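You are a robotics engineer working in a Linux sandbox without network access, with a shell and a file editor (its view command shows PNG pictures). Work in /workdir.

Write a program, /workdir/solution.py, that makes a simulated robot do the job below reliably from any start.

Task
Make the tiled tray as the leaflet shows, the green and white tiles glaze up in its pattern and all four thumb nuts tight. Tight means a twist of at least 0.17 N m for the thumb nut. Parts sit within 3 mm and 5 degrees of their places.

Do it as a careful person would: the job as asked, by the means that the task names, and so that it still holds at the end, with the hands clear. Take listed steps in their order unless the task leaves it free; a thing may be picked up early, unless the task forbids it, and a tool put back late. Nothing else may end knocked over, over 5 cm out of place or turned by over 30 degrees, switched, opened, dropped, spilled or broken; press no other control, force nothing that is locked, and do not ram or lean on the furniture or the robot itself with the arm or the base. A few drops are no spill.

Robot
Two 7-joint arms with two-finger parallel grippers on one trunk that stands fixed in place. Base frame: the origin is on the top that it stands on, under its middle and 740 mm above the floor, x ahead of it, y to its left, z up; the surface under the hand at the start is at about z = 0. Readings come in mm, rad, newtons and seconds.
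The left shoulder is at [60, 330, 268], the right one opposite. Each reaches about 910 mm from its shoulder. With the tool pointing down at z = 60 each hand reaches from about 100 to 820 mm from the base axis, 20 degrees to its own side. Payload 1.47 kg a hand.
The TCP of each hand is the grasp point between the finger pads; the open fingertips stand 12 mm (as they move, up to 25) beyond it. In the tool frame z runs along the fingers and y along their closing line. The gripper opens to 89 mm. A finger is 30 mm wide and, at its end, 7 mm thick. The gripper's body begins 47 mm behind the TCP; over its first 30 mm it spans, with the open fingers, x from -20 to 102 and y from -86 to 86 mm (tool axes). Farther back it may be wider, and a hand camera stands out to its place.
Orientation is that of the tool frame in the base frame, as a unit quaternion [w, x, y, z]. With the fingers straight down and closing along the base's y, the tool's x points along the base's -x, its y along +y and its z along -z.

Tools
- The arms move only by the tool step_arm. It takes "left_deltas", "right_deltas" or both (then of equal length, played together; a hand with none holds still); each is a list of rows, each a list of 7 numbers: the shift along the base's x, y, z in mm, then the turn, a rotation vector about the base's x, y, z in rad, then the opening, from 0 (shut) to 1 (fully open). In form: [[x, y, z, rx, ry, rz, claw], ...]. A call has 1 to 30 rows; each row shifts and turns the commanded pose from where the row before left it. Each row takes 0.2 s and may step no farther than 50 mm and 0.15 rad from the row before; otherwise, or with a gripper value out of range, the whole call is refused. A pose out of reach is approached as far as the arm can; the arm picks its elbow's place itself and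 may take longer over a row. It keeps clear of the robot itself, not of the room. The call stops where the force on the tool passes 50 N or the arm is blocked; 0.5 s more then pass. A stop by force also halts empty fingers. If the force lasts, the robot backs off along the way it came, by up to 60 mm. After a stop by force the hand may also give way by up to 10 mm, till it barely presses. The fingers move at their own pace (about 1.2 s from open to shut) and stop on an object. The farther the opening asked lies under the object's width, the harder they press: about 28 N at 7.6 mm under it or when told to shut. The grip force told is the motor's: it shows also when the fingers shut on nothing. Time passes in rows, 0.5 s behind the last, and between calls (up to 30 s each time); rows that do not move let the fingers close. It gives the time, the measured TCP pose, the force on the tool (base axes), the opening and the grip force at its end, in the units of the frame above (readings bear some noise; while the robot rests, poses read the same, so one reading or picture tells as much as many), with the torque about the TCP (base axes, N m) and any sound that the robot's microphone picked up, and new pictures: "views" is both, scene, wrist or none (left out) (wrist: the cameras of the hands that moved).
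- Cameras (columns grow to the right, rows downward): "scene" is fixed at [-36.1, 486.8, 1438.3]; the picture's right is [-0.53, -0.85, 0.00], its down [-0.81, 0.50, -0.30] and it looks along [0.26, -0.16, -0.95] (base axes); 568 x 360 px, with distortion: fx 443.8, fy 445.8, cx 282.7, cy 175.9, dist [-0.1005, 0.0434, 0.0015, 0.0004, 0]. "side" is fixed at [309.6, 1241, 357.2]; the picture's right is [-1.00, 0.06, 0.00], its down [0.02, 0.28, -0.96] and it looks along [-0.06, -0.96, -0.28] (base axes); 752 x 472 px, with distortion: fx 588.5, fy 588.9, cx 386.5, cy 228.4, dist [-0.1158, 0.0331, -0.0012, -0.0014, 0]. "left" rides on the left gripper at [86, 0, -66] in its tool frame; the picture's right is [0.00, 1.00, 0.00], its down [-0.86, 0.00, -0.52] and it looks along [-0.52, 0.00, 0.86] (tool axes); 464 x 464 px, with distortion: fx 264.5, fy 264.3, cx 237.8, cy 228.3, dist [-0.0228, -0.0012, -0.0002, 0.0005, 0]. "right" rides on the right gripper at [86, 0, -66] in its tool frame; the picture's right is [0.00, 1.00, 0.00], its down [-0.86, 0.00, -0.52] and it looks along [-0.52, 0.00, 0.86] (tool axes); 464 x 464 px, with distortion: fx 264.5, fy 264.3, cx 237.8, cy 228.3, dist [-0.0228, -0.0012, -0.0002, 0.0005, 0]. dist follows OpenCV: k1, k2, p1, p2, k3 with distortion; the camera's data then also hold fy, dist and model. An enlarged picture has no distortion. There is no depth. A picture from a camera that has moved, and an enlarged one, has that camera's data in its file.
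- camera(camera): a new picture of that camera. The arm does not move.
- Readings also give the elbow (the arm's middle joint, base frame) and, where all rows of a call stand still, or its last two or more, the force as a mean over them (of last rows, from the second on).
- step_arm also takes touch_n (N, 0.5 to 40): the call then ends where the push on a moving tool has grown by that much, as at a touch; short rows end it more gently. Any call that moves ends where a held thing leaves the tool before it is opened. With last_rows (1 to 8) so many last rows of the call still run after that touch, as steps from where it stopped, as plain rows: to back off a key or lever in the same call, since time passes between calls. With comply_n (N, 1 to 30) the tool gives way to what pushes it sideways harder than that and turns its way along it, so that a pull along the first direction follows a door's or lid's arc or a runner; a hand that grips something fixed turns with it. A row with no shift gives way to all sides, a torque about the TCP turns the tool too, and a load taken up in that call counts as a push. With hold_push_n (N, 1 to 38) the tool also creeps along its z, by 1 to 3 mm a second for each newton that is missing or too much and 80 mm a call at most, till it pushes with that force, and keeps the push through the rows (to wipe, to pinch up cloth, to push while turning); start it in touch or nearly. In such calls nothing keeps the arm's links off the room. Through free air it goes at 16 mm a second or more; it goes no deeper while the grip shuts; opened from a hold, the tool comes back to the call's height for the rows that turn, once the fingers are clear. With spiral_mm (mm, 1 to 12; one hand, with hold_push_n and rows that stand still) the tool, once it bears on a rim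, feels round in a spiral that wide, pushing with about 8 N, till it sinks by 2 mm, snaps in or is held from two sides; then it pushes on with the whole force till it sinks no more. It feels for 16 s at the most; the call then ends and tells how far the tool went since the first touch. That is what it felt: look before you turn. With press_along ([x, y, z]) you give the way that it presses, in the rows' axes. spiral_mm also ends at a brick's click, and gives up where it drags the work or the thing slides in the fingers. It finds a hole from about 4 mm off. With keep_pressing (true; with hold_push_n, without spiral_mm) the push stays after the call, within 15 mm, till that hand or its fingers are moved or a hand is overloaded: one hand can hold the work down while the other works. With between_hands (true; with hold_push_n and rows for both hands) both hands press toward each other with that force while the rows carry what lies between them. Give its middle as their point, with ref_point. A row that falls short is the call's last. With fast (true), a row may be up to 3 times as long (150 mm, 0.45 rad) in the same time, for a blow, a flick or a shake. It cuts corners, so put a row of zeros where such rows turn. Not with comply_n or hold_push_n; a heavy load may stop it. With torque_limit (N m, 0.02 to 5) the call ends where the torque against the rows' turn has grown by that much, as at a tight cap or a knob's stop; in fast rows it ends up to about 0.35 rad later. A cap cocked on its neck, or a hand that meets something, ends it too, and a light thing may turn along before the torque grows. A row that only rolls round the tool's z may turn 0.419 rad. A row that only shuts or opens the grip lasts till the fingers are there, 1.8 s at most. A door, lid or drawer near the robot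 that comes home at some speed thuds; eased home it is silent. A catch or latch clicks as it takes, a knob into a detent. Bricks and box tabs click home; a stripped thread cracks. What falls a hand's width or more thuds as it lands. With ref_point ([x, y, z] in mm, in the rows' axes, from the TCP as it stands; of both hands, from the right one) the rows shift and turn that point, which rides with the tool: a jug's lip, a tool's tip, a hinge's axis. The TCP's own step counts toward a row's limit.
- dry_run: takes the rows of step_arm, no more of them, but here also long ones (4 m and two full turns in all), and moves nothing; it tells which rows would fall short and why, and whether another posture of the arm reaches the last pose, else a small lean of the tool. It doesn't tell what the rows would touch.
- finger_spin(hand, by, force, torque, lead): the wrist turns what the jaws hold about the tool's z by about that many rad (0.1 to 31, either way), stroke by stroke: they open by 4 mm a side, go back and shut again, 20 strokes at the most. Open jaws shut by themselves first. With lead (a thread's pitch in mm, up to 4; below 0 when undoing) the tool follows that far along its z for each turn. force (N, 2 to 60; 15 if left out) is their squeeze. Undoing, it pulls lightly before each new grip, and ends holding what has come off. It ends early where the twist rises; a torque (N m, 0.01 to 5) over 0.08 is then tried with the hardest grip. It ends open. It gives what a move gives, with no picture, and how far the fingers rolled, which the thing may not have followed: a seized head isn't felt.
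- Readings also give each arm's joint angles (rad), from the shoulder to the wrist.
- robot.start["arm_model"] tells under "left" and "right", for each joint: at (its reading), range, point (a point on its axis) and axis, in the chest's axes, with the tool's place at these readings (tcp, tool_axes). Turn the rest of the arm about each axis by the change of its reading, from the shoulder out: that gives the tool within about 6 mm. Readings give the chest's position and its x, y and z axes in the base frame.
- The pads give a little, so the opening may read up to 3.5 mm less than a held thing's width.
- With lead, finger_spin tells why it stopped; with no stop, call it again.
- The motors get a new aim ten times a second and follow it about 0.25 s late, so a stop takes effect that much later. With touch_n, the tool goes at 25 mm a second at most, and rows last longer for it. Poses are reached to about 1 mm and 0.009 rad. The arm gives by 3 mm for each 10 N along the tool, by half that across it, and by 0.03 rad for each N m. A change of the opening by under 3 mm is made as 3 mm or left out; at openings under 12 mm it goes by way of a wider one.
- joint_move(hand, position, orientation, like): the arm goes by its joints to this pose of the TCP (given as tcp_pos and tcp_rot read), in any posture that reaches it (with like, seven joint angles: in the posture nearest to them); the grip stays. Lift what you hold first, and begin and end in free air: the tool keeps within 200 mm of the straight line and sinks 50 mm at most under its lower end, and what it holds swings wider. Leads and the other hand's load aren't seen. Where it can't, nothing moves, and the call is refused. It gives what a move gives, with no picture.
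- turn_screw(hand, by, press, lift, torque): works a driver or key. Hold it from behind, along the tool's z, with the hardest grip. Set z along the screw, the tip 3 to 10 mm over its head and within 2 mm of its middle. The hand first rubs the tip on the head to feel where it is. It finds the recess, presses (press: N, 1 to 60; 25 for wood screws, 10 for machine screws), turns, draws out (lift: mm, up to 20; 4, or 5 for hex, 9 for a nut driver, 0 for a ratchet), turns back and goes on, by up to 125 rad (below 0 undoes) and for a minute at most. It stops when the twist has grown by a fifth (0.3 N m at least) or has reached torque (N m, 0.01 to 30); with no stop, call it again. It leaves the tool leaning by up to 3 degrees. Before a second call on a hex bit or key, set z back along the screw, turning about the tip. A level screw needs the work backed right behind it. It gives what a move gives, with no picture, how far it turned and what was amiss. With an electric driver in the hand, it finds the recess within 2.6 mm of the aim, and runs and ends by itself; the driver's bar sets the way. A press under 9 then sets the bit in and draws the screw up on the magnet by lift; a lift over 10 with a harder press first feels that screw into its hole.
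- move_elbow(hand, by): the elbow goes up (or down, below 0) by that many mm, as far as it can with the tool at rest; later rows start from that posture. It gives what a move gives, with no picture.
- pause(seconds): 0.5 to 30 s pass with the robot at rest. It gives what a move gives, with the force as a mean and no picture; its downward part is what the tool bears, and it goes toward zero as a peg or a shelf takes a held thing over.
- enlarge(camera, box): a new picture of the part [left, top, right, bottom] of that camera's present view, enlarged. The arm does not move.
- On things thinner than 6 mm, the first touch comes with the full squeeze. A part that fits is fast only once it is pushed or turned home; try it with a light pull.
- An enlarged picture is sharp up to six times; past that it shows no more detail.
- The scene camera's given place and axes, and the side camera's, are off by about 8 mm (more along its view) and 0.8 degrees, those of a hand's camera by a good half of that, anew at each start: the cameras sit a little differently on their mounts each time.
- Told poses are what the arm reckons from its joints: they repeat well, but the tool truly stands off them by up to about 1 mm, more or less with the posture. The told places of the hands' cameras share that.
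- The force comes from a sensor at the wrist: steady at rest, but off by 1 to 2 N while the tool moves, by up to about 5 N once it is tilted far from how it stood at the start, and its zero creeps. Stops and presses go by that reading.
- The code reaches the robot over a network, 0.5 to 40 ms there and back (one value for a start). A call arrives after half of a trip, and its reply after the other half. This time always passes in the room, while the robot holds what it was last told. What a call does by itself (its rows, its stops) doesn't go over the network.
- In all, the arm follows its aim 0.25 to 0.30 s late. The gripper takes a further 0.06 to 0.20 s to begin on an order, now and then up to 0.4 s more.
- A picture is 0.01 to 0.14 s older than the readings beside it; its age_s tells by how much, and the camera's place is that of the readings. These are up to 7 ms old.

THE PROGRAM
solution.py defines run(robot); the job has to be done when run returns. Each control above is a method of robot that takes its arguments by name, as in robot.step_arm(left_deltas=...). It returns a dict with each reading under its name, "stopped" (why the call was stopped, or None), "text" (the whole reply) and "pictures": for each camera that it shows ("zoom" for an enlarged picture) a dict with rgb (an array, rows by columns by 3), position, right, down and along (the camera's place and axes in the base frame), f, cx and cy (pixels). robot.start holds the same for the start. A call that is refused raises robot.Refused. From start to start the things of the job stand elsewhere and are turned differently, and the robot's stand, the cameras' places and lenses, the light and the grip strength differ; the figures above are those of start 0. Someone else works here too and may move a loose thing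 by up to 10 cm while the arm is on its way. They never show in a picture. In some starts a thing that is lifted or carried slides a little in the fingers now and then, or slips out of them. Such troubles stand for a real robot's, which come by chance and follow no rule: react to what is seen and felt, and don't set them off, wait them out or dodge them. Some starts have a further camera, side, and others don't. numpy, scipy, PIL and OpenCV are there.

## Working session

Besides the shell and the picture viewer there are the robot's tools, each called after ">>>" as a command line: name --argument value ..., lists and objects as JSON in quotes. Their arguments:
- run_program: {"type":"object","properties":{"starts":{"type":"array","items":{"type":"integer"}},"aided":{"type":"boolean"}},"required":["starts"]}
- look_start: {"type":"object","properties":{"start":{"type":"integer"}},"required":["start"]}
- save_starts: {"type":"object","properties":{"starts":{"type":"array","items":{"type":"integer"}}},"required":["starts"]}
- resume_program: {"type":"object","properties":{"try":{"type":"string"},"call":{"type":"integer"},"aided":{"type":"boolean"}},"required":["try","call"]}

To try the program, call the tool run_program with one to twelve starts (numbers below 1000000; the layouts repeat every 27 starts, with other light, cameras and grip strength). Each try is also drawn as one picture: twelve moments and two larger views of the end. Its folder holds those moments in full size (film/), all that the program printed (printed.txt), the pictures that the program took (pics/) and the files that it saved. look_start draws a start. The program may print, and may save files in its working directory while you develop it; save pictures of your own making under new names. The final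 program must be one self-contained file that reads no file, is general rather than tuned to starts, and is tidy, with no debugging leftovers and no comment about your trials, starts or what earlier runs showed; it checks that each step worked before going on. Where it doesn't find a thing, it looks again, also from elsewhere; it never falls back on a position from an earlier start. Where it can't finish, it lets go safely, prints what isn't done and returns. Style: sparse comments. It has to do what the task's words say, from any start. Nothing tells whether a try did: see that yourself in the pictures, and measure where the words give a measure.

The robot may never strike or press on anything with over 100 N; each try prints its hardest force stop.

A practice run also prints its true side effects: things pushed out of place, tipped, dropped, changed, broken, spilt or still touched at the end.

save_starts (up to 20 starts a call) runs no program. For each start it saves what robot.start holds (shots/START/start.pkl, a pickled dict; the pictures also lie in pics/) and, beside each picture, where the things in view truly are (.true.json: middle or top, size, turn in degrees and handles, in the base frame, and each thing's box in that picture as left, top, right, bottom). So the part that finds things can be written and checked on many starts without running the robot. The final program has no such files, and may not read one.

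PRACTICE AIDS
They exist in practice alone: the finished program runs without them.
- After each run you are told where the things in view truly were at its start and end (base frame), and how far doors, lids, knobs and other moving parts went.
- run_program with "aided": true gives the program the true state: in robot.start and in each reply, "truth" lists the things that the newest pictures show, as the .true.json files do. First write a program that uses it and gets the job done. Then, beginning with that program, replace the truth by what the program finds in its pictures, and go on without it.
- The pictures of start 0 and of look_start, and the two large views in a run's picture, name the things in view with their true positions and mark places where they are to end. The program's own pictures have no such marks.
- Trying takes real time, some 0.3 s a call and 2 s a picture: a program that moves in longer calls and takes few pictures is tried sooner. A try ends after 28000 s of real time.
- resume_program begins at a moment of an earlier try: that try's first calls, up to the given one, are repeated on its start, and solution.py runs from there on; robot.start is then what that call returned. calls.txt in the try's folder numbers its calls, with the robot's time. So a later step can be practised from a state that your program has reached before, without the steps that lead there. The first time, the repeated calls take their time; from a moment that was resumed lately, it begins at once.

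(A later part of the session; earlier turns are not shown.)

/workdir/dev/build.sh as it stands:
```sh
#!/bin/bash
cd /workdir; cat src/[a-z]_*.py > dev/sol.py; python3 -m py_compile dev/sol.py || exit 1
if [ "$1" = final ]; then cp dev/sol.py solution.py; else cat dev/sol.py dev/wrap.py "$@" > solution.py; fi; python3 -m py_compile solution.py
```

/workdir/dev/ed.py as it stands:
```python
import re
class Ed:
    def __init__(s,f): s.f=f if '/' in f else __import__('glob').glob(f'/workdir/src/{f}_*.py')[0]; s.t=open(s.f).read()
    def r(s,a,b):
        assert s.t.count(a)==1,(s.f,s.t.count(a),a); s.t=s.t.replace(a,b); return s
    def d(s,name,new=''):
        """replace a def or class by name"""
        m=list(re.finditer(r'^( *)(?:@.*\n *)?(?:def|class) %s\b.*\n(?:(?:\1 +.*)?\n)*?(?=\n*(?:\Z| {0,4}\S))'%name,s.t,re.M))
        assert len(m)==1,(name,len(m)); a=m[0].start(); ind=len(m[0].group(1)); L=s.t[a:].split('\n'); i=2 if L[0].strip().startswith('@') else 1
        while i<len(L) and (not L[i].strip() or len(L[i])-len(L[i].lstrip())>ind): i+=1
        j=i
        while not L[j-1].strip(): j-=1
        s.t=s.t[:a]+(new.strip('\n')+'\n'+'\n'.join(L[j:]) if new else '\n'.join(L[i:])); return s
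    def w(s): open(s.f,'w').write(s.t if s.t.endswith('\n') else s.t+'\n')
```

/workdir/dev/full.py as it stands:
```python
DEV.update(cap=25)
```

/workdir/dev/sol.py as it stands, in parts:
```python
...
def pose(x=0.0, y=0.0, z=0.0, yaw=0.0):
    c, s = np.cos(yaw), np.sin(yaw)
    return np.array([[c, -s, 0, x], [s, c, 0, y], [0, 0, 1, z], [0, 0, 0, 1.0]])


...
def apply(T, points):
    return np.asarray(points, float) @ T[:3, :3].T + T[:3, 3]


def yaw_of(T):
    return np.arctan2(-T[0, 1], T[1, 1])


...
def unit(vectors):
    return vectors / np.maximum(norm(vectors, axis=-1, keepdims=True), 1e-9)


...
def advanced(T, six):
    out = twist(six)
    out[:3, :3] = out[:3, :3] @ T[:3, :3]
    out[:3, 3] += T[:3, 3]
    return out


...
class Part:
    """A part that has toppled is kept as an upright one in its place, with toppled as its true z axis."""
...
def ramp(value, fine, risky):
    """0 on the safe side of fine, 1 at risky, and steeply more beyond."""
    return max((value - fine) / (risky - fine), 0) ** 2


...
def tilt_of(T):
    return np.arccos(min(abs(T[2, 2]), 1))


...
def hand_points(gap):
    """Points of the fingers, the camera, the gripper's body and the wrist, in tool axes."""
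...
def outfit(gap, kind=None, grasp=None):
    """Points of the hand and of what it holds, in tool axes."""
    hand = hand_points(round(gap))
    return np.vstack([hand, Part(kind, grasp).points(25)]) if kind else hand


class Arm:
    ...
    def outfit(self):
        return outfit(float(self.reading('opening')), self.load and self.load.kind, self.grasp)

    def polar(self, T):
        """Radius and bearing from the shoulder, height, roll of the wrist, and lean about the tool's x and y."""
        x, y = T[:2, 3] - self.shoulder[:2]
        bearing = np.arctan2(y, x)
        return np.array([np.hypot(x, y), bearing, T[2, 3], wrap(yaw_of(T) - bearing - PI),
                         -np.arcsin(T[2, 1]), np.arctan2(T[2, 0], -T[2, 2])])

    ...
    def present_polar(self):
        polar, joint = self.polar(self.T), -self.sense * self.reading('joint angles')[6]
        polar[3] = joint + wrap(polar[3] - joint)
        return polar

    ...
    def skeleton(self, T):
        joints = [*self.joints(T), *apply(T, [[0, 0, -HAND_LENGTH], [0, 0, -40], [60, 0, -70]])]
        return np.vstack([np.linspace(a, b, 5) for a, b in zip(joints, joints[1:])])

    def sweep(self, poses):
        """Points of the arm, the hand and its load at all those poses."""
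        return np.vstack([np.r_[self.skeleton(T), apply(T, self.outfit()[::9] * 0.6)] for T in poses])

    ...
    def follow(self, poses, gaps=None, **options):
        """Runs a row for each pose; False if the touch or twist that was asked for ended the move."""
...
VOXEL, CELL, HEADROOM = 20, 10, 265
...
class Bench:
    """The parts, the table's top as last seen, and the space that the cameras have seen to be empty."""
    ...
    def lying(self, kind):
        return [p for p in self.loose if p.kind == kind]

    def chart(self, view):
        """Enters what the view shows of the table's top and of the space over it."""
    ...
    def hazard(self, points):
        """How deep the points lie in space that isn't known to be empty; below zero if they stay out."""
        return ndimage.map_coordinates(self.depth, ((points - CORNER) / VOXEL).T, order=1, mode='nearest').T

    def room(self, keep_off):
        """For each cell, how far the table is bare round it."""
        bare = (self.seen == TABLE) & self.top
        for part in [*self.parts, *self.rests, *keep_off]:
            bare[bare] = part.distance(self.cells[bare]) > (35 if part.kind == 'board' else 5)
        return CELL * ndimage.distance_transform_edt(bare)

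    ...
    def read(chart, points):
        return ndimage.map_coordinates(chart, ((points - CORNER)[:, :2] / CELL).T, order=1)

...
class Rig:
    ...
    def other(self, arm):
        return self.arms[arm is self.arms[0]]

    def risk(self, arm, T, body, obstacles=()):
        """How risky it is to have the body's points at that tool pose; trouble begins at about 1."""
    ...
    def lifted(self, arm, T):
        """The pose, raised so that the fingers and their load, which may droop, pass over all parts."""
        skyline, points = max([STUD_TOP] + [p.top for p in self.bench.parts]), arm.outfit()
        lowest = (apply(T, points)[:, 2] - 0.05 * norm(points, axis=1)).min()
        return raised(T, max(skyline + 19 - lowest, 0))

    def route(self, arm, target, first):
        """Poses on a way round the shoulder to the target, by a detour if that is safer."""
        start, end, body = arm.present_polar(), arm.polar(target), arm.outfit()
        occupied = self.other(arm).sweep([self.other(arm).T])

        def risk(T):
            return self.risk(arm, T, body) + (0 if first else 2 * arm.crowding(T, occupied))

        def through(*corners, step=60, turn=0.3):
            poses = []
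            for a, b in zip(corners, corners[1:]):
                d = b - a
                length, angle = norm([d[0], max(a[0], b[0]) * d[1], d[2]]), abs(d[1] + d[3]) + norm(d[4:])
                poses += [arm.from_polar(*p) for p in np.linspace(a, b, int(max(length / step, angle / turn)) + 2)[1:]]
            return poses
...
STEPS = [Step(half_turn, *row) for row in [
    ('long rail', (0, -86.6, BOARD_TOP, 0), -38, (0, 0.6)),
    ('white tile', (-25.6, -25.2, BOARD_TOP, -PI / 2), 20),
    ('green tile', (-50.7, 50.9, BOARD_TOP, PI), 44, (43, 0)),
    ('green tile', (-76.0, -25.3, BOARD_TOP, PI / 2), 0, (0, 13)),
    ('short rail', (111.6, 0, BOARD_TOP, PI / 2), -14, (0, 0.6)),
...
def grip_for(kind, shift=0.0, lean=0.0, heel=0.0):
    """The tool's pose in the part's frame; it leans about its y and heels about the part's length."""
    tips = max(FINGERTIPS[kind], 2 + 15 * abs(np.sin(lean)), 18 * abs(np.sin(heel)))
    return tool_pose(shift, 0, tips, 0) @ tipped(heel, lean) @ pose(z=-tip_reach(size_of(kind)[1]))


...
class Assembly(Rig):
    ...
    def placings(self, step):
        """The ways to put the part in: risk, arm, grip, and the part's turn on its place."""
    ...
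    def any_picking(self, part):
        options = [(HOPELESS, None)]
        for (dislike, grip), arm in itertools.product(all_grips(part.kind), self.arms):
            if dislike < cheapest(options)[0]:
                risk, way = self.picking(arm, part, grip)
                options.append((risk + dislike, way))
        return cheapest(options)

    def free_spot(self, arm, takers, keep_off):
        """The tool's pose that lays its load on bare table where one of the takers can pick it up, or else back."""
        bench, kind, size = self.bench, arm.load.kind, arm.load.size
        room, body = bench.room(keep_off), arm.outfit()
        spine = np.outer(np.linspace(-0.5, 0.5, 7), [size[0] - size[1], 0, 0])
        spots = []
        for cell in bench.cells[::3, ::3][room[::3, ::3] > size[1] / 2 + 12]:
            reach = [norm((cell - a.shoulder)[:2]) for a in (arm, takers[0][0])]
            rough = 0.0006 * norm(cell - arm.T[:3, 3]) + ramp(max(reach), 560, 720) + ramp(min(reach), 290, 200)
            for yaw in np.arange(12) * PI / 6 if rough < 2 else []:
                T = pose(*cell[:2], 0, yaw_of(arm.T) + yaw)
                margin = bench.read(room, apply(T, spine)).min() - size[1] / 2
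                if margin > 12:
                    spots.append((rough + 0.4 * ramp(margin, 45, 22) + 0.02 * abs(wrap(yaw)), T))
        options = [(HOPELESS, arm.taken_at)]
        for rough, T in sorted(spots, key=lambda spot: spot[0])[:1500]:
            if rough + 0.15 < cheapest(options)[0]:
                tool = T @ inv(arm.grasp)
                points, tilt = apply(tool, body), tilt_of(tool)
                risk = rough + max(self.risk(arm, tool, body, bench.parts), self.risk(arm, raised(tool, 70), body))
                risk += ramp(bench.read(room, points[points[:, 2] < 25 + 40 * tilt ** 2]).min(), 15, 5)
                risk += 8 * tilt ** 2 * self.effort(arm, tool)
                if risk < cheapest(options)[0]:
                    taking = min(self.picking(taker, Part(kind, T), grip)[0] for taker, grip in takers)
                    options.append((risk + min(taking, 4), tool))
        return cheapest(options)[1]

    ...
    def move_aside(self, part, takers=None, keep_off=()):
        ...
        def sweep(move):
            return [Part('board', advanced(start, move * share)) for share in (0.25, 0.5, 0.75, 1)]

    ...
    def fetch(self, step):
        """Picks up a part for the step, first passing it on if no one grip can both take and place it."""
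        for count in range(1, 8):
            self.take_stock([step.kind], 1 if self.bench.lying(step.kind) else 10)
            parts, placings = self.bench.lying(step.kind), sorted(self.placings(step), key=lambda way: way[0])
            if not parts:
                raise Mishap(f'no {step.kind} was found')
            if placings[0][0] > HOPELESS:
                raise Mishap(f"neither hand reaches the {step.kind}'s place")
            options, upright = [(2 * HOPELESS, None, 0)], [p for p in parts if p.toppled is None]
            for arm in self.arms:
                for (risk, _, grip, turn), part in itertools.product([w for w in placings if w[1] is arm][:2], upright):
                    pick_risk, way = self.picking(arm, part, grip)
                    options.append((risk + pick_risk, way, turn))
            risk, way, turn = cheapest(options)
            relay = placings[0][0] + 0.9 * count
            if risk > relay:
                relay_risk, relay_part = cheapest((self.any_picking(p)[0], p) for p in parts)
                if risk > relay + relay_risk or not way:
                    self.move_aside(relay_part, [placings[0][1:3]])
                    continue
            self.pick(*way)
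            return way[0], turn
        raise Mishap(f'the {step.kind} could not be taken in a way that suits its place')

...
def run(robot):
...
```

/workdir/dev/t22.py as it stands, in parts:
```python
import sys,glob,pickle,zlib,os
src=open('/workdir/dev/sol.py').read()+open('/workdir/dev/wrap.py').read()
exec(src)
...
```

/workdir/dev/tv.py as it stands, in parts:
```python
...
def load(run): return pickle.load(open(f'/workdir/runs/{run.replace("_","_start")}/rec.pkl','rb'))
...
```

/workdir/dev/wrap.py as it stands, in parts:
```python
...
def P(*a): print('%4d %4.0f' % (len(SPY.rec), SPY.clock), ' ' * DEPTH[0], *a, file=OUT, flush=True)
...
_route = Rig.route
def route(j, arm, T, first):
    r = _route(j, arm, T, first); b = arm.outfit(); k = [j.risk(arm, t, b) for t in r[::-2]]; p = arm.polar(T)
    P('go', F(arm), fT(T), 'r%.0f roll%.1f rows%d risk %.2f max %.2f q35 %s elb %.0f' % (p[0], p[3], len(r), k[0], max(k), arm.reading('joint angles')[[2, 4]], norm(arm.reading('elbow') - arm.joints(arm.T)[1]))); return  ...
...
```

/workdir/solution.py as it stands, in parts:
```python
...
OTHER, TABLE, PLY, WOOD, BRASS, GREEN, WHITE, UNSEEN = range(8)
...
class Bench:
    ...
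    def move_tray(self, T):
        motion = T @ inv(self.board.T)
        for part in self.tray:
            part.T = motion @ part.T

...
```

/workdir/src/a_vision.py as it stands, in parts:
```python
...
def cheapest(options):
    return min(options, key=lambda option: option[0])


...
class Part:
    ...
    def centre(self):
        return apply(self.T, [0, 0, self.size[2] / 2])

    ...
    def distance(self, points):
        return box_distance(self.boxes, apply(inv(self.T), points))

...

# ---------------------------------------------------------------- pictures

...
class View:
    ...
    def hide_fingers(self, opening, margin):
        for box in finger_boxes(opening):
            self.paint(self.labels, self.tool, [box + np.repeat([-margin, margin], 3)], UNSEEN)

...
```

```bash
cd /workdir/dev && cat > t46.py <<'EOF'
import pickle,sys,glob,os
from sol import *
LEAF={0:(677,339,-92),2:(645,364,-91),3:(623,277,-91),4:(643,236,-86),5:(563,243,-88),8:(623,-31,-130),9:(421,314,-12),13:(668,-146,-88),15:(679,7,-125),16:(681,131,-92),17:(661,138,-81),18:(658,174,-87),19:(648,-43,-86),20:(623,242,-92),23:(642,364,-87),24:(601,233,-90)}
def leaf_d(L,P):
    x,y,a=LEAF[L]; q=apply(inv(pose(x,y,0,np.radians(a))),P)
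    A,B=np.array([-96,0]),np.array([38,265]); u=unit(B-A); t=np.clip((q[:,1:]-A)@u,0,297)
    return np.hypot(norm(q[:,1:]-A-t[:,None]*u,axis=1),np.maximum(abs(q[:,0])-210,0))
class R: pass
for d in sorted(glob.glob('/workdir/runs/%s*'%sys.argv[1])):
    L=int(d.split('start')[1])%27
    if L not in LEAF or not os.path.exists(d+'/rec.pkl'): continue
    s,rec,_=pickle.load(open(d+'/rec.pkl','rb')); r0=R(); r0.start=s
    arms={n:Arm(r0,n) for n in ('left','right')}; out=[]
    for i,(n,k,r) in enumerate(rec,1):
        if not isinstance(r,dict) or 'left_tcp_pos' not in r: continue
        for nm,a in arms.items():
            rows=k.get(nm+'_deltas')
            if rows:
                T=a.T; h=w=999
                for row in rows:
                    T=advanced(T,row[:6]); hh=leaf_d(L,apply(T,hand_points(round(row[6]*88.8)))).min(); ww=leaf_d(L,a.skeleton(T)[5:14]).min()-45
                    if min(hh,ww)<min(h,w): at=T
                    h,w=min(h,hh),min(w,ww)
                if min(h,w)<float(sys.argv[2]): out.append('%d%s h%.0f w%.0f(%.0f,%.0f,%.0f)'%(i,nm[0],h,w,*at[:3,3]))
            a.reply=r
    print(os.path.basename(d),L,len(out),' '.join(out[:9]))
EOF
python3 t46.py 037 20; python3 t46.py 028 20
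```

```text
037_start189 0 0 
037_start191 2 0 
037_start192 3 0 
037_start193 4 0 
037_start194 5 10 239l h12 w112(470,-50,26) 240l h12 w112(470,-50,26) 241l h14 w118(470,-50,39) 433l h0 w69(521,15,130) 438l h0 w84(530,8,122) 642r h15 w164(411,40,65) 643r h9 w159(411,40,53) 644r h1 w149(411,41,35) 645r h0 w149(411,41,32)
037_start198 9 2 670l h55 w-7(793,214,96) 676l h19 w-8(794,214,96)
037_start202 13 0 
037_start205 16 0 
037_start212 23 0 
028_start110 2 2 618l h20 w55(626,81,98) 619l h19 w101(625,80,156)
028_start121 13 0 
028_start123 15 0 
028_start124 16 0 
028_start126 18 0 
028_start127 19 0 
028_start144 9 0 
```

```bash
cd /workdir/dev && cat > t47.py <<'EOF'
import pickle,sys,glob,os,zlib
sys.argv.append('0'); A=sys.argv[1]; sys.argv[1]='none'
from t46 import *
for d in sorted(glob.glob('/workdir/runs/%s*'%A)):
    L=int(d.split('start')[1])%27
    s,rec,_=pickle.load(open(d+'/rec.pkl','rb')); r0=R(); r0.start=s; st=pickle.load(open(d+'/states.pkl','rb')); b=None
    arms={n:Arm(r0,n) for n in ('left','right')}; out=[]; last=np.zeros(3)
    for i,(n,k,r) in enumerate(rec,1):
        if i-1 in st: b=Bench(); vars(b).update(pickle.loads(zlib.decompress(st[i-1]))['bench'])
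        if not isinstance(r,dict) or 'left_tcp_pos' not in r: continue
        for nm,a in arms.items():
            a.reply=r
            if k.get(nm+'_deltas') and b:
                sk=a.skeleton(a.T); h=b.hazard(sk[[8,9,12]])
                if h.max()>-50 and norm(a.T[:3,3]-last)>80:
                    last=a.T[:3,3]; out.append('%d%s %d/%d/%d r%.0f(%.0f,%.0f,%.0f)%s'%(i,nm[0],*h,norm((sk[9]-a.shoulder)[:2]),*a.T[:3,3],' true%.0f'%leaf_d(L,sk[8:13]).min() if L in LEAF else ''))
    print(os.path.basename(d)[9:],L,len(out),' | '.join(out[:9]))
EOF
python3 t47.py 037
```

```text
189 0 2 247l -55/-49/-79 r212(281,147,35) true416 | 583l -55/-36/-62 r233(169,40,31) true501
191 2 2 107l -55/-43/-34 r147(70,171,30) true554 | 516r -57/-46/-63 r339(417,-117,31) true397
192 3 1 91l -56/-46/-76 r170(93,85,31) true514
193 4 0 
194 5 5 104l -55/-44/-71 r165(276,435,41) true325 | 135l -55/-33/-57 r133(265,297,35) true338 | 260r -67/-34/-50 r431(172,166,35) true401 | 463l -55/-46/-78 r155(288,284,36) true320 | 564r -55/-37/-52 r170(101,-28,70) true497
196 7 0 
198 9 5 282l -56/-32/-40 r387(130,-127,37) true396 | 437l -44/-70/-89 r615(772,22,35) true213 | 443l -55/-20/-10 r526(641,21,51) true151 | 627l -41/-34/-61 r630(746,158,32) true119 | 684l -52/-31/-59 r612(818,184,86) true130
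199 10 5 255l -55/-47/-75 r189(158,520,41) | 321l -58/-48/-64 r485(501,-19,46) | 342l -55/-47/-64 r160(169,434,42) | 413l -55/-37/-64 r172(72,83,36) | 517l -55/-42/-71 r179(274,471,37)
202 13 2 52r -65/-47/-73 r165(241,-490,31) true465 | 74r -58/-47/-45 r154(198,-402,54) true510
205 16 2 114l -55/-49/-82 r195(198,96,35) true490 | 134l -57/-43/-70 r169(255,183,36) true451
212 23 0 
215 26 1 326l -56/-28/-40 r363(107,-106,37)
```

```bash
cd /workdir && python3 - <<'EOF'
import sys; sys.path.insert(0,'/workdir/dev')
from ed import Ed
Ed('d').r("""                + 0.5 * ramp(self.bench.hazard(skeleton[4:8] + flank).max(), -110, 130) + ramp(wrist[2], 135, 85))""",
"""                + np.log1p(ramp(self.bench.hazard(skeleton[8:12]).max(), -40, 0))
                + 0.5 * ramp(self.bench.hazard(skeleton[4:8] + flank).max(), -110, 130) + ramp(wrist[2], 135, 85))""").r(
"""    def route(self, arm, target, first):""","""    def route(self, arm, target, body, first):""").r(
"""        start, end, body = arm.present_polar(), arm.polar(target), arm.outfit()
""","""        start, end = arm.present_polar(), arm.polar(target)
""").r("""            middle = (start + end) / 2
            for radius, bearings, z, roll in itertools.product(
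                    (250, 320, 390, 460, 530, 610), ([start[1]], [middle[1]], [end[1]], [start[1], end[1]]),
""","""            middle, beyond = (start + end) / 2, np.copysign(0.35, end[1] - start[1])
            for radius, bearings, z, roll in itertools.product(
                    (250, 320, 390, 460, 530, 610),
                    ([start[1] - beyond], [start[1]], [middle[1]], [end[1]], [end[1] + beyond], [start[1], end[1]]),
""").r("""        start = arm.T
        try:
            arm.follow(poses, [arm.gap if gap is None else gap] * len(poses))
""","""        start, gap = arm.T, arm.gap if gap is None else gap
        try:
            arm.follow(poses, [gap if to_go <= 6 else min(gap, arm.gap) for to_go in range(len(poses), 0, -1)])
""").r('''"""Follows the poses through free air, and backs out if the arm is blocked."""''','''"""Follows the poses through free air, opening the fingers late, and backs out if the arm is blocked."""''').r(
"""        poses = self.route(arm, self.lifted(arm, target), first)
""","""        body = arm.outfit() if gap is None else outfit(gap)
        poses = self.route(arm, self.lifted(arm, target), body, first)
""").w()
EOF
sed -i 's/^def route(j, arm, T, first):/def route(j, arm, T, b, first):/; s/r = _route(j, arm, T, first); b = arm.outfit();/r = _route(j, arm, T, b, first);/' dev/wrap.py
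cat > dev/off.py <<'EOF'
import pickle,zlib,sys
exec(open('/workdir/dev/sol.py').read())
np.set_printoptions(precision=1,suppress=True,linewidth=200)
def fT(T): return '(%.0f,%.0f,%.0f|%.0f t%.0f)'%(*T[:3,3],np.degrees(yaw_of(T)),np.degrees(tilt_of(T)))
def job_at(run,call):
    d='/workdir/runs/'+run.replace('_','_start'); s,rec,_=pickle.load(open(d+'/rec.pkl','rb')); st=pickle.load(open(d+'/states.pkl','rb'))
    class R: start=s
    j=Assembly(R()); s=pickle.loads(zlib.decompress(st[max(k for k in st if k<=call)])); b=j.bench
    vars(b).update(s['bench']); b.board=Part(*s['board']); b.loose=[Part(*p) for p in s['loose']]; b.placed={STEPS[i]:Part(*p) for i,p in s['placed'].items()}; b.rests=[Part(*p) for p in s['rests']]
    for a,dd in zip(j.arms,s['arms']):
        vars(a).update(dd); a.reply=[r for n,k,r in rec[:call] if isinstance(r,dict) and 'left_tcp_pos' in r][-1]
    return j
EOF
dev/build.sh dev/full.py; cd dev; cat > t48.py <<'EOF'
from off import *
sys.argv=['','none','0']
from t46 import leaf_d
j=job_at('037_198',669); p=j.bench.lying('thumb nut')[0]
r,(arm,part,grip,turn,gap)=j.any_picking(p); T=part.T@pose(yaw=turn)@grip; print(r,arm.name,fT(T),j.bench.hazard(arm.skeleton(T)[8:12]))
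R=j.route(arm,j.lifted(arm,T@pose(z=-70)),outfit(gap),True)
for t in R[::2]+[R[-1],T]: print(fT(t),'%.2f'%j.risk(arm,t,outfit(gap)),'%.0f %.0f'%(leaf_d(9,apply(t,outfit(gap))).min(),leaf_d(9,arm.skeleton(t)[5:14]).min()-45))
EOF
python3 t48.py
```

```text
1.1963076532847836 left (810,189,31|166 t14) [-19.3 -13.6 -13.6 -32.8]
(514,159,330|159 t1) 0.04 142 277
(535,85,330|151 t3) 0.05 197 271
(545,3,330|143 t6) 0.08 266 262
(573,-24,307|142 t8) 0.09 274 253
(628,12,261|148 t9) 0.09 217 236
(680,55,214|153 t11) 0.09 168 212
(728,105,168|158 t12) 0.16 129 162
(773,162,122|164 t14) 0.11 109 93
(793,193,98|166 t14) 0.12 101 61
(810,189,31|166 t14) 0.82 101 32
```

```bash
cd /workdir && python3 - <<'EOF'
import sys; sys.path.insert(0,'/workdir/dev')
from ed import Ed
Ed('d').r(
"""    def route(self, arm, target, body, first):""","""    def route(self, arm, target, gap, first):""").r(
"""        occupied = self.other(arm).sweep([self.other(arm).T])

        def risk(T):
""","""        occupied, present = self.other(arm).sweep([self.other(arm).T]), arm.outfit()

        def risk(T):
            body = present if gap is None or norm((T - arm.T)[:3, 3]) < 100 else outfit(gap)
""").r("""        body = arm.outfit() if gap is None else outfit(gap)
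        poses = self.route(arm, self.lifted(arm, target), body, first)
""","""        poses = self.route(arm, self.lifted(arm, target), gap, first)
""").w()
Ed('e').r("""            reach = [norm((cell - a.shoulder)[:2]) for a in (arm, takers[0][0])]
            rough = 0.0006 * norm(cell - arm.T[:3, 3]) + ramp(max(reach), 560, 720) + ramp(min(reach), 290, 200)
""","""            reaches = [norm((cell - a.shoulder)[:2]) for a in (arm, *(taker for taker, _ in takers))]
            giving, *taking = [ramp(reach, 560, 720) + ramp(reach, 290, 200) for reach in reaches]
            rough = 0.0006 * norm(cell - here[:3, 3]) + max(giving, min(taking))
""".replace('reaches','radii').replace('reach','radius')).r("""        room, body = bench.room(keep_off), arm.outfit()
        spine""","""        room, body, here = bench.room(keep_off), arm.outfit(), arm.T
        spine""").r("T = pose(*cell[:2], 0, yaw_of(arm.T) + yaw)","T = pose(*cell[:2], 0, yaw_of(here) + yaw)").r(
"self.move_aside(relay_part, [placings[0][1:3]])","self.move_aside(relay_part, [w[1:3] for w in placings[:3] if w[0] < placings[0][0] + 0.25])").w()
EOF
sed -i 's/^def route(j, arm, T, b, first):/def route(j, arm, T, g, first):/; s/r = _route(j, arm, T, b, first);/r = _route(j, arm, T, g, first); b = arm.outfit() if g is None else outfit(min(g, arm.gap));/' dev/wrap.py
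dev/build.sh dev/full.py; cd dev; cat > t48.py <<'EOF'
from off import *
sys.argv=['','none','0']
from t46 import leaf_d
j=job_at('037_194',420); p=j.bench.lying('green tile')[0]
pl=sorted(j.placings(STEPS[7]),key=lambda w:w[0]); print([(round(w[0],2),w[1].name) for w in pl])
j=job_at('037_194',430); arm=j.arms[0]; p=j.bench.lying('green tile')[0]; j.bench.loose.remove(p); arm.load=p; arm.grasp=inv(grip_for(p.kind,0,0.25)); print(fT(arm.T@arm.grasp))
for tk in ([pl[0][1:3]],[w[1:3] for w in pl[:3] if w[0]<pl[0][0]+.25]):
    t0=time.time(); T=j.free_spot(arm,tk,()); print(fT(T),time.time()-t0)
    R=j.route(arm,j.lifted(arm,T),None,True); print(time.time()-t0)
    print(' '.join('%.1f/%.0f'%(j.risk(arm,t,arm.outfit()),leaf_d(5,apply(t,arm.outfit())).min()) for t in R[::2]+[T]))
EOF
python3 t48.py
```

```text
[(np.float64(0.08), 'right'), (np.float64(0.09), 'left'), (np.float64(0.1), 'right'), (np.float64(0.5), 'left')]
(106,519,61|-153 t29)
(615,-47,28|147 t14) 1.433455467224121
2.61785888671875
0.1/258 0.1/205 0.1/162 0.0/135 0.0/120 0.0/119 0.0/133 0.0/161 0.0/199 0.0/203 0.0/161 0.0/118 0.0/78 0.0/54 0.0/14 0.2/3 1.4/12 0.8/13
(165,727,28|-153 t14) 8.269738674163818
8.273011207580566
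0.1/295 0.0/319 0.0/336 0.0/360 0.0/345
```

```bash
cd /workdir/dev; cat > t49.py <<'EOF'
from off import *
A=sys.argv[1:]; sys.argv=['','none','0']
from t46 import LEAF
import glob
for d in sorted(glob.glob('/workdir/runs/%s*'%A[0])):
    run=d.split('/')[-1].replace('start',''); L=int(run.split('_')[1])%27
    if L not in LEAF: continue
    x,y,a=LEAF[L]; F=pose(x,y,0,np.radians(a))
    for call in (90,420,900):
        j=job_at(run,call); out=[]
        for u in (-210,0,210):
            out.append(' '.join('%3.0f'%j.bench.hazard(apply(F,[[u,-96+134*t,265*t]]))[0] for t in (0.05,0.2,0.4,0.6,0.8,0.97)))
        print(run,L,call,' | '.join(out))
EOF
python3 t49.py 037
```

```text
037_189 0 90 -10  -6  -5  -4   8  -2 |  13  33  60  88  43  -2 |  -2   9  12  12  14  -2
037_189 0 420 -10  -6  -5  -4   8  -2 |  13  33  60  88  43  -2 |  -2   9  12  12  14  -2
037_189 0 900 -10  -6  -5  -4   8  -2 |  13  33  60  88  43  -2 |  -2   8  12  12  14  -2
037_191 2 90 -11   4  -2   9  11  -2 |   1  19  27  34  40  -2 |  -6  -1  -1  -6  -7 -22
037_191 2 420 -11   4  -2   9  11  -2 |   1  19  27  34  40  -2 |  -6  -1  -1  -6  -7 -22
037_191 2 900 -11   4  -2   9  11  -2 |   1  19  27  34  40  -2 |  -6  -1  -1  -6  -7 -22
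037_192 3 90  -5  -3  -3  -5  -5  -7 |  -1   9  16  16  24  -2 | -13  -8  -9 -12  -4  -2
037_192 3 420  -5  -3  -3  -5  -5  -7 |  -1   9  16  16  24  -2 | -13  -8  -9 -12  -4  -2
037_192 3 900  -5  -3  -3  -5  -5  -7 |  -1   9  16  16  24  -2 | -13  -8  -9 -12  -4  -2
037_193 4 90   4   4   3   1  11  -2 |  -1  19  27  49  43  -2 | -15 -13 -13 -10   0  -2
037_193 4 420   4   4   3   1  11  -2 |  -1  19  27  49  43  -2 | -15 -13 -13 -10   0  -2
037_193 4 900   4   4   3   1  11  -2 |  -1  19  27  49  43  -2 | -15 -13 -13 -10   0  -2
037_194 5 90  -0  -1  -1   5  17  -2 |  -1  18   7   1  -2  -4 | -25 -22 -22 -22 -22 -25
037_194 5 420  -0  -1  -1   5  17  -2 |  -1  18   7   1  -2  -4 | -25 -22 -22 -22 -22 -25
037_194 5 900  -0  -1  -1   5  17  -2 |  -1  18   7   1  -2  -4 | -36 -26 -22 -22 -22 -25
037_198 9 90  -7  -6  -9  -3  11  -2 |  -6   7   7   9  10  -2 |  -3  -5   6   2  10  -2
037_198 9 420  -7  -6  -9  -3  11  -2 |  -6   7   7   9  10  -2 |  -3  -5   6   2  10  -2
037_198 9 900  -7  -6  -9  -3  11  -2 |  -6   7   7   9  10  -2 |  -3  -5   6   2  10  -2
037_202 13 90  -4   2   1   4  22  -2 |   4  31  71  79  43  -2 | -14 -13 -12 -12  10  -2
037_202 13 420  -4   2   1   4  22  -2 |   4  31  71  79  43  -2 | -14 -13 -12 -12  10  -2
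037_202 13 900  -4   2   1   4  22  -2 |   4  31  71  79  43  -2 | -14 -13 -12 -12  10  -2
037_205 16 90 -17  -2 -10 -16 -15  -2 |  -3  17  44  70  43  -2 |  -7   4   7  10  26  -2
037_205 16 420 -17  -2 -10 -16 -15  -2 |  -3  17  44  70  43  -2 |  -7   4   7  10  26  -2
037_205 16 900 -17  -2 -10 -16 -15  -2 |  -3  17  44  70  43  -2 |  -7   4   7  10  26  -2
037_212 23 90  -4  -5  -6  -9  -9 -15 |  -2  14  15  25  34  -2 |  -5  -5  -3  -6  -9  -2
037_212 23 420  -4  -5  -6  -9  -9 -15 |  -2  14  15  25  34  -2 |  -5  -5  -4  -6  -9  -2
037_212 23 900  -4  -5  -6  -9  -9 -15 |  -2  14  15  25  34  -2 |  -5  -5  -4  -6  -9  -2
```

```bash
cd /workdir/dev; cat > t50.py <<'EOF'
from off import *
A=sys.argv[1:]; sys.argv=['','none','0']
from t46 import LEAF
for run in A:
    L=int(run.split('_')[1])%27; x,y,a=LEAF[L]; F=pose(x,y,0,np.radians(a))
    s,rec,_=pickle.load(open('/workdir/runs/'+run.replace('_','_start')+'/rec.pkl','rb')); b=Bench()
    for i,(n,k,r) in enumerate(rec[:90],1):
        if n=='camera' and k['camera']=='scene':
            p=dict(r['pictures']['scene']); p['rgb']=cv2.imdecode(np.frombuffer(p['rgb'],np.uint8),1); b.chart(View(p))
    print(run,' | '.join(' '.join('%3.0f'%b.hazard(apply(F,[[u,-96+134*t,265*t]]))[0] for t in (0.05,0.2,0.4,0.6,0.8,0.97)) for u in (-210,0,210)))
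EOF
python3 t50.py 037_194 037_192 037_193 037_202 037_205 037_191 037_189 037_198 037_212
```

```text
037_194  10  23  30  33  26  -2 |  -1  19  46  72  43  -2 | -25 -22 -22 -22 -22 -25
037_192  -4  -3   0  -5  -5  -7 |  -1  20  64  92  43  -2 |  -5  11  13  12  12  -2
037_193  24  24  24  29  19  -2 |  39  59 100  96  43  -2 | -15 -13 -13 -10   0  -2
037_202  19  23  22  22  22  -2 |  42  62  97  96  43  -2 | -14 -13 -12 -12   9  -2
037_205 -17 -16 -10 -16 -15  -2 |  35  55  84  96  43  -2 |  17  19  23  26  26  -2
037_191   9  10  10  11  11  -2 |  21  41  71  92  43  -2 |  -6  -1  -1  -6  -7 -22
037_189 -10  -6  -5  -4   8  -2 |  33  53  89  96  43  -2 |  10  16  14  13  14  -2
037_198  -7  -6  -8  -3  11  -2 |  31  51  81  96  43  -2 |  11  15  27  28  22  -2
037_212  -4  -5  -5  -9  -9 -24 |  38  58  88  96  43  -2 |  15  16  17  18  14  -2
```

```bash
cd /workdir && python3 - <<'EOF'
import sys; sys.path.insert(0,'/workdir/dev')
from ed import Ed
Ed('c').r("""        self.empty |= berth * norm(self.voxels - view.eye, axis=-1) / view.focal[0] > VOXEL / 2
""","""        self.empty |= (berth / view.focal[0] - AIM_ERROR) * norm(self.voxels - view.eye, axis=-1) > 0.35 * VOXEL
""").r("VOXEL, CELL, HEADROOM = 20, 10, 265","VOXEL, CELL, HEADROOM, AIM_ERROR = 20, 10, 265, 0.011").w()
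EOF
dev/build.sh dev/full.py; cd dev; cat > t51.py <<'EOF'
import off
from off import *
A=sys.argv[1:]; sys.argv=['','none','0']
from t46 import LEAF
def rebuild(run,upto):
    s,rec,snaps=pickle.load(open('/workdir/runs/'+run.replace('_','_start')+'/rec.pkl','rb')); b=Bench()
    for i,(n,k,r) in enumerate(rec[:upto],1):
        if n!='camera': continue
        p=dict(r['pictures'][k['camera']]); p['rgb']=cv2.imdecode(np.frombuffer(p['rgb'],np.uint8),1)
        if k['camera']=='scene': v=View(p)
        else:
            sn=snaps[i]; v=View(p,sn['error'],sn['table']); v.tool=v.told@inv(sn['mount']); v.hide_fingers(sn['opening'],4)
            if sn['tray']: b.board=Part(*sn['tray'][0])
            b.loose=[Part(*q) for q in sn['loose']]
        b.chart(v)
    return b
def one(run):
    L=int(run.split('_')[1])%27; st=pickle.load(open('/workdir/runs/'+run.replace('_','_start')+'/states.pkl','rb')); c=min(st); out=''
    for e in (0.002,0.011):
        off.AIM_ERROR=e; b=rebuild(run,c); j=job_at(run,c); j.bench.depth=b.depth; h=''
        if L in LEAF:
            x,y,a=LEAF[L]; F=pose(x,y,0,np.radians(a)); h='%.0f'%min(b.hazard(apply(F,[[u,-96+134*t,265*t]]))[0] for t in (0.2,0.4,0.6,0.8) for u in (-210,0,210))
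        out+='%s %4s '%(run,h)+' '.join('%.1f'%j.any_picking(p)[0] for p in j.bench.loose)+' | '+' '.join('%.1f'%cheapest(j.placings(s))[0] for s in STEPS)+'\n'
    return out
import multiprocessing as mp
with mp.Pool(6) as P: print(''.join(P.map(one,A)))
EOF
nproc; time python3 t51.py 037_194 037_192 037_193 037_202 037_205 037_191 037_189 037_198 037_212 037_199 037_196 037_215
```

```text
2
037_194  -23 0.5 0.1 0.1 0.1 0.1 0.1 1.1 0.0 0.1 2.5 2.3 0.7 0.4 0.4 | 0.0 0.0 3.5 0.4 53.7 1.0 27.6 0.0 0.0 36.2 0.0 16.9 0.1 45.0
037_194  -17 0.5 0.1 0.2 0.1 1.1 0.1 1.1 0.1 0.9 3.4 3.3 0.9 0.5 0.9 | 0.0 0.0 4.3 0.4 54.2 1.2 27.6 0.0 0.0 36.4 0.1 17.8 0.1 45.4
037_192  -12 0.1 0.3 0.1 0.6 0.1 1.3 0.1 0.1 0.9 0.9 0.1 1.2 1.8 1.3 | 0.0 0.0 0.0 0.0 4.6 1.9 0.1 0.1 0.1 0.6 0.4 0.0 1.2 2.3
037_192  -11 0.1 0.4 0.1 0.7 0.1 1.3 0.1 0.1 1.0 1.0 0.1 1.2 1.8 1.4 | 0.1 0.0 0.0 0.0 4.6 1.9 0.1 0.3 0.5 0.6 0.5 0.1 1.2 2.3
037_193  -13 0.4 0.4 0.1 0.2 0.3 1.3 1.0 0.4 3.0 1.2 3.1 0.7 0.1 0.1 | 0.0 0.0 0.0 0.0 0.0 0.0 1.3 0.0 0.0 0.1 0.2 20.4 0.0 0.1
037_193   -9 0.4 0.4 0.1 0.4 0.3 2.3 2.6 0.5 4.5 1.4 4.5 3.2 0.2 0.1 | 0.0 0.0 0.0 0.0 0.0 0.0 1.3 0.0 0.0 0.1 0.3 21.3 0.0 0.1
037_202  -13 0.8 1.3 0.2 2.3 0.8 3.4 0.1 0.1 0.1 0.6 0.4 2.7 2.6 0.3 | 0.0 0.0 0.0 0.0 0.0 0.0 0.0 0.2 0.1 0.0 1.6 0.0 0.0 0.0
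037_202  -13 1.0 2.8 0.3 3.0 1.3 3.9 0.1 0.1 0.2 0.7 0.4 3.4 3.5 0.3 | 0.0 0.0 0.0 0.2 0.0 0.0 0.0 1.0 0.1 0.0 1.6 0.0 0.0 0.0
037_205  -16 0.4 0.0 0.1 0.1 0.1 0.1 0.1 0.5 2.7 0.7 2.7 1.8 1.8 0.1 | 0.0 0.0 0.0 0.0 20.8 0.0 0.2 0.0 0.0 1.5 0.0 0.4 0.0 28.7
037_205    0 0.4 0.0 0.1 0.1 0.1 0.1 0.1 1.8 3.4 1.2 3.3 3.6 3.3 0.1 | 0.0 0.0 0.0 0.0 21.6 0.0 0.6 0.0 0.0 2.4 0.2 0.4 0.0 29.2
037_191  -10 0.1 0.1 0.1 0.5 2.3 0.2 1.0 0.7 2.4 0.9 1.9 0.1 0.1 0.2 | 0.0 0.0 0.0 0.0 0.1 9.4 0.0 0.0 0.1 0.0 0.0 0.0 15.5 0.8
037_191   -7 0.1 0.1 0.1 1.1 3.0 0.2 1.1 0.9 2.8 1.4 2.0 0.1 0.1 0.2 | 0.0 0.0 0.0 0.0 0.1 9.4 0.0 0.0 0.1 0.0 0.0 0.0 15.5 0.8
037_189   -7 0.1 0.7 0.5 0.1 0.2 0.4 1.7 0.2 0.2 0.4 2.4 0.0 0.8 1.6 | 0.0 3.0 0.0 0.3 0.0 0.0 0.0 0.0 0.0 0.0 0.7 0.0 0.3 1.5
037_189    3 0.1 0.8 0.5 0.2 0.3 1.3 2.7 0.2 0.6 0.9 2.4 0.1 2.4 2.8 | 0.0 3.0 0.0 0.3 1.6 0.1 0.0 0.0 0.0 0.0 0.7 0.0 0.8 1.9
037_198   -9 0.1 0.1 0.1 0.1 0.2 0.8 0.1 4.4 2.5 1.1 0.7 0.4 1.2 0.5 | 0.0 0.1 0.0 0.1 0.0 0.0 0.0 0.0 0.0 0.0 0.1 0.0 0.0 0.1
037_198   -5 0.1 0.1 0.1 0.4 0.2 3.0 0.1 4.5 3.5 1.1 0.7 0.4 1.2 0.5 | 0.0 0.1 0.0 0.1 0.0 0.2 0.0 0.0 0.0 0.0 0.1 0.0 0.0 0.1
037_212  -14 0.1 0.1 0.1 0.7 0.8 0.4 0.3 0.1 0.1 0.3 0.1 0.1 0.5 0.3 | 0.0 0.0 0.4 0.0 27.1 0.0 16.8 0.0 0.0 19.0 0.4 31.0 0.0 8.7
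037_212   -9 0.1 0.1 0.1 1.3 1.1 1.2 0.4 0.1 0.1 0.3 0.1 0.1 2.2 0.3 | 0.0 0.0 0.4 0.0 27.2 0.0 16.8 0.0 0.0 19.1 0.6 31.1 0.0 8.7
037_199      2.6 0.1 0.8 0.4 0.5 0.4 1.2 3.1 2.0 3.7 1.2 0.1 1.9 0.1 | 0.0 5.1 0.0 1.8 0.0 0.0 0.0 0.5 0.1 0.0 17.2 0.3 0.0 0.0
037_199      2.6 0.1 0.9 0.4 0.5 0.4 1.3 4.0 2.8 4.4 1.7 0.1 2.8 0.1 | 0.0 5.2 0.0 1.8 0.0 0.0 0.0 0.5 0.1 0.0 17.2 0.3 0.0 0.0
037_196      0.1 0.1 0.2 0.5 0.9 3.5 0.1 0.1 0.4 0.2 0.5 1.9 0.1 0.6 | 0.0 0.0 0.0 0.0 15.4 0.0 1.5 0.0 0.0 6.8 0.0 0.1 0.0 11.9
037_196      0.1 0.1 0.3 0.8 2.1 3.6 0.1 0.1 0.5 0.2 1.5 2.4 0.1 0.6 | 0.0 0.0 0.0 0.0 16.6 0.1 1.5 0.0 0.0 7.2 0.0 0.1 0.0 14.0
037_215      0.0 0.1 0.1 0.1 0.0 0.0 0.4 0.5 0.0 0.4 0.6 0.2 0.1 0.1 | 0.0 0.0 0.0 0.0 0.0 5.6 0.0 0.0 0.0 0.0 0.0 0.0 13.6 0.0
037_215      0.1 0.2 0.1 0.1 0.0 0.0 0.4 0.5 0.0 0.4 1.6 0.2 0.1 0.1 | 0.0 0.0 0.0 0.0 0.1 7.3 0.0 0.0 0.0 0.0 0.0 0.0 14.2 0.0

real	1m22.724s
user	2m28.220s
sys	0m2.437s
```

```bash
cd /workdir && cp keep/src_037/c_bench.py src/ && python3 - <<'EOF'
import sys; sys.path.insert(0,'/workdir/dev')
from ed import Ed
Ed('e').r("""            rough = 0.0006 * norm(cell - here[:3, 3]) + max(giving, min(taking))
""","""            cramped = np.log1p(ramp(bench.hazard(cell + [[0, 0, 100]])[0], -150, -70))
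            rough = 0.0006 * norm(cell - here[:3, 3]) + max(giving, min(taking)) + 0.5 * cramped
""").w()
EOF
dev/build.sh dev/full.py; cd dev; python3 t48.py;  W=190 ./lg 037_194 150 200 "unwind"
```

```text
[(np.float64(0.08), 'right'), (np.float64(0.09), 'left'), (np.float64(0.1), 'right'), (np.float64(0.5), 'left')]
(106,519,61|-153 t29)
(615,-47,28|147 t14) 1.3778104782104492
2.8575243949890137
0.1/258 0.1/205 0.1/162 0.0/135 0.0/120 0.0/119 0.0/133 0.0/161 0.0/199 0.0/203 0.0/161 0.0/118 0.0/78 0.0/54 0.0/14 0.2/3 1.4/12 0.8/13
(165,727,28|-153 t14) 12.791345596313477
12.796346664428711
0.1/295 0.0/319 0.0/336 0.0/360 0.0/345
150 gauge_load L -> ['0.95/0.65/0.52'] grasp(20.4,0.1,-24.3|0.2) 
150 track -> True ['0.97/0.33/0.17'] b(281.5,347.6,0.0|10.3) 
155 touch (298.6,396.9,34.3|-80.0) 3 -> 0.59 F[ 0. -0.5 0. ] dev[-0.3 0.1 2. ] open48.8
156 gauge_load L -> ['1.00/0.28/4.43'] grasp(20.3,0.1,-24.2|0.2) 
158 go L (301.4,351.1,170.0|-169.9) r242 roll0.1 rows12 risk 0.04 max 0.04 q35 [0.4 0.3] elb 58
160 track -> True ['0.95/0.72/0.09'] b(281.9,347.0,0.0|10.3) 
160 move_aside tn(222.5,121.8,0.0|117.8) [b(289.4,309.5,0.0|16.0) b(296.9,272.0,0.0|21.7) b(304.4,234.5,0.0|27.5) b(311.9,197.0,0.0|33.2)]
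160 pick L tn(222.5,121.8,0.0|117.8) (0.0,0.0,31.4|-0.0) 0.00 40.00
160 go L (222.5,121.8,101.4|117.8) r264 roll-0.2 rows9 risk 0.01 max 0.03 q35 [0.1 0.1] elb 24
166 touch (221.8,120.6,31.4|113.2) 0 -> -0.06 F[ 0.3 -0.7 0.7] dev[-0.2 -0.1 -3.3] open39.6
167 forget tn(221.8,120.6,0.0|113.2)
167 MISHAP the fingers missed the thumb nut
167 free_hands
168 go L (300.6,339.5,170.0|158.0) r241 roll-0.4 rows6 risk 0.03 max 0.03 q35 [0.4 0.3] elb 53
170 track -> True ['0.96/0.71/0.10'] b(282.0,347.0,0.0|10.2) 
170 go L (222.5,41.9,300.0|90.5) r331 roll-0.5 rows9 risk 0.02 max 0.04 q35 [0. 0.] elb 7
174 + new tn(168.9,52.3,0.0|92.6) 
174 examine tn(168.9,52.3,0.0|92.6)
174 go L (175.9,49.5,108.5|-21.9) r303 roll-2.3 rows15 risk 0.52 max 0.52 q35 [-0.2 -0.1] elb 32
176 go L (188.5,33.1,108.5|135.5) r324 roll0.4 rows22 risk 0.03 max 0.09 q35 [-0.4 -0.2] elb 40
178 go L (196.4,52.7,108.5|-179.2) r309 roll1.1 rows6 risk 0.09 max 0.09 q35 [-0.1 -0. ] elb 7
180 rummage [view] thumb nut -> [0.8192593 tn(167.9,51.3,-1.6|-0.0)] 
180 RECOG 0.93 tn(169.1,51.6,-1.0|-5.3 t0.9) None 
180 examine -> True clutter 0
180 go L (302.2,347.2,170.0|-179.4) r243 roll-0.1 rows9 risk 0.03 max 0.03 q35 [-0. 0.] elb 0
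184 track -> True ['0.97/0.73/0.09'] b(281.9,347.0,0.0|10.3) 
184 move_aside tn(397.9,122.2,0.0|106.7) [b(289.4,309.5,0.0|16.0) b(296.9,272.0,0.0|21.7) b(304.4,234.5,0.0|27.5) b(311.9,197.0,0.0|33.2)]
184 pick L tn(397.9,122.2,0.0|106.7) (0.0,0.0,31.4|-0.0) 4.71 40.00
184 go L (397.9,122.2,101.4|16.7) r397 roll-2.3 rows22 risk 0.08 max 0.08 q35 [0.4 0.3] elb 89
190 touch (396.1,120.4,31.4|19.9) 0 -> -0.16 F[-0.1 -0.6 0.6] dev[-0.1 -0. 0.1] open39.6
192 set_aside L None [b(289.4,309.5,0.0|16.0) b(296.9,272.0,0.0|21.7) b(304.4,234.5,0.0|27.5) b(311.9,197.0,0.0|33.2)]
193 gauge_load L -> ['1.00/0.59/0.88'] grasp(0.8,-0.1,-31.1|-0.0 t0.6) 
193 go L (409.5,39.9,88.8|19.9 t0.6) r454 roll-2.1 rows3 risk 0.06 max 0.07 q35 [0.2 0. ] elb 1
196 touch (409.5,39.9,31.1|19.9 t0.6) 6 -> 0.20 F[ 0.3 -0.6 0.8] dev[-0.1 -0.4 -2. ] open22.0
199 move_aside tn(283.2,42.0,0.0|94.6) [b(289.4,309.5,0.0|16.0) b(296.9,272.0,0.0|21.7) b(304.4,234.5,0.0|27.5) b(311.9,197.0,0.0|33.2)]
199 pick L tn(283.2,42.0,0.0|94.6) (0.0,0.0,31.4|-0.0) 0.00 40.00
199 go L (283.2,42.0,101.4|94.6) r364 roll-0.6 rows10 risk 0.03 max 0.06 q35 [ 0.3 -0.1] elb 16
```

```bash
cd /workdir/dev; cat > t52.py <<'EOF'
from off import *
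ims=[]
for a in sys.argv[1:]:
    run,c=a.split(':'); j=job_at(run,int(c)); b=j.bench; room=b.room(())
    pal=np.array([[60,60,60],[200,140,140],[220,200,120],[160,100,40],[255,220,0],[0,140,0],[255,255,255],[0,0,0]],np.uint8)
    im=pal[b.seen]; im[room>36]=[120,120,255]
    for p in b.parts+b.rests: im[p.distance(b.cells*[1,1,0]+[0,0,p.centre[2]])<3]=[255,0,255]
    im[(b.hazard(b.cells+[0,0,100])>0)]//=2
    ims.append(cv2.resize(im[30:130,50:200],None,fx=4,fy=4,interpolation=0))
cv2.imwrite('a.png',np.hstack(ims)[...,::-1])
EOF
python3 t52.py 037_194:430 037_199:430
```

```text
(no output)
```

View /workdir/dev/a.png

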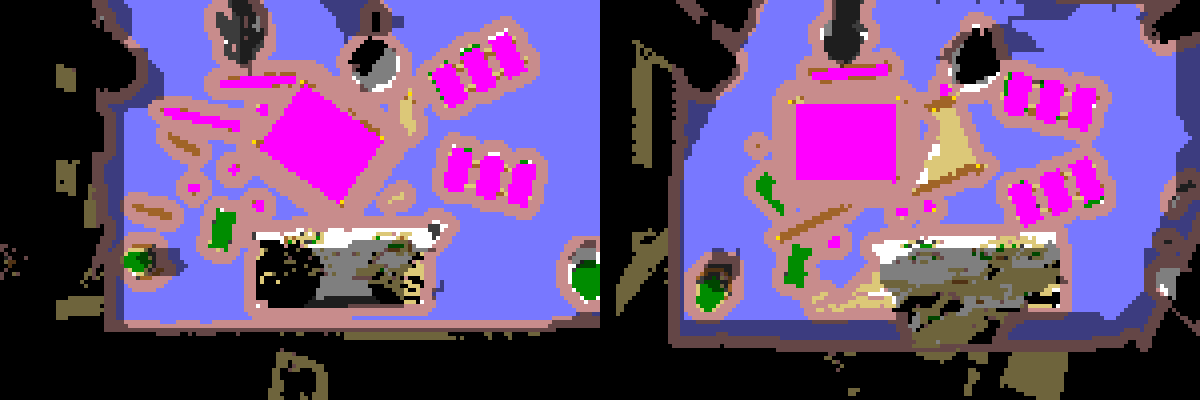

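```bash
cd /workdir && python3 - <<'EOF'
import sys; sys.path.insert(0,'/workdir/dev')
from ed import Ed
Ed('c').r("""    @staticmethod
    def read(chart""","""    def vacate(self, part):
        if part.T[2, 3] < 5:
            self.seen[self.top & (part.distance(self.cells) < 20)] = TABLE

    @staticmethod
    def read(chart""").w()
Ed('e').r("""        bench.loose.remove(part)
        arm.load, arm.grasp""","""        bench.loose.remove(part)
        bench.vacate(part)
        arm.load, arm.grasp""").r("""        bench.move_tray(goal)
        arm.shift""","""        bench.vacate(bench.board)
        bench.move_tray(goal)
        arm.shift""").w()
EOF
dev/build.sh dev/full.py; cd dev; STEPS=4 timeout 550 python3 fake.py 5 2>&1 | tail -5; cd ..; cp -r src keep/src_038; grep -c . solution.py
```

```text
5 sim 281 real 42 cpu 40 placed 4 tight 0 
1800
```

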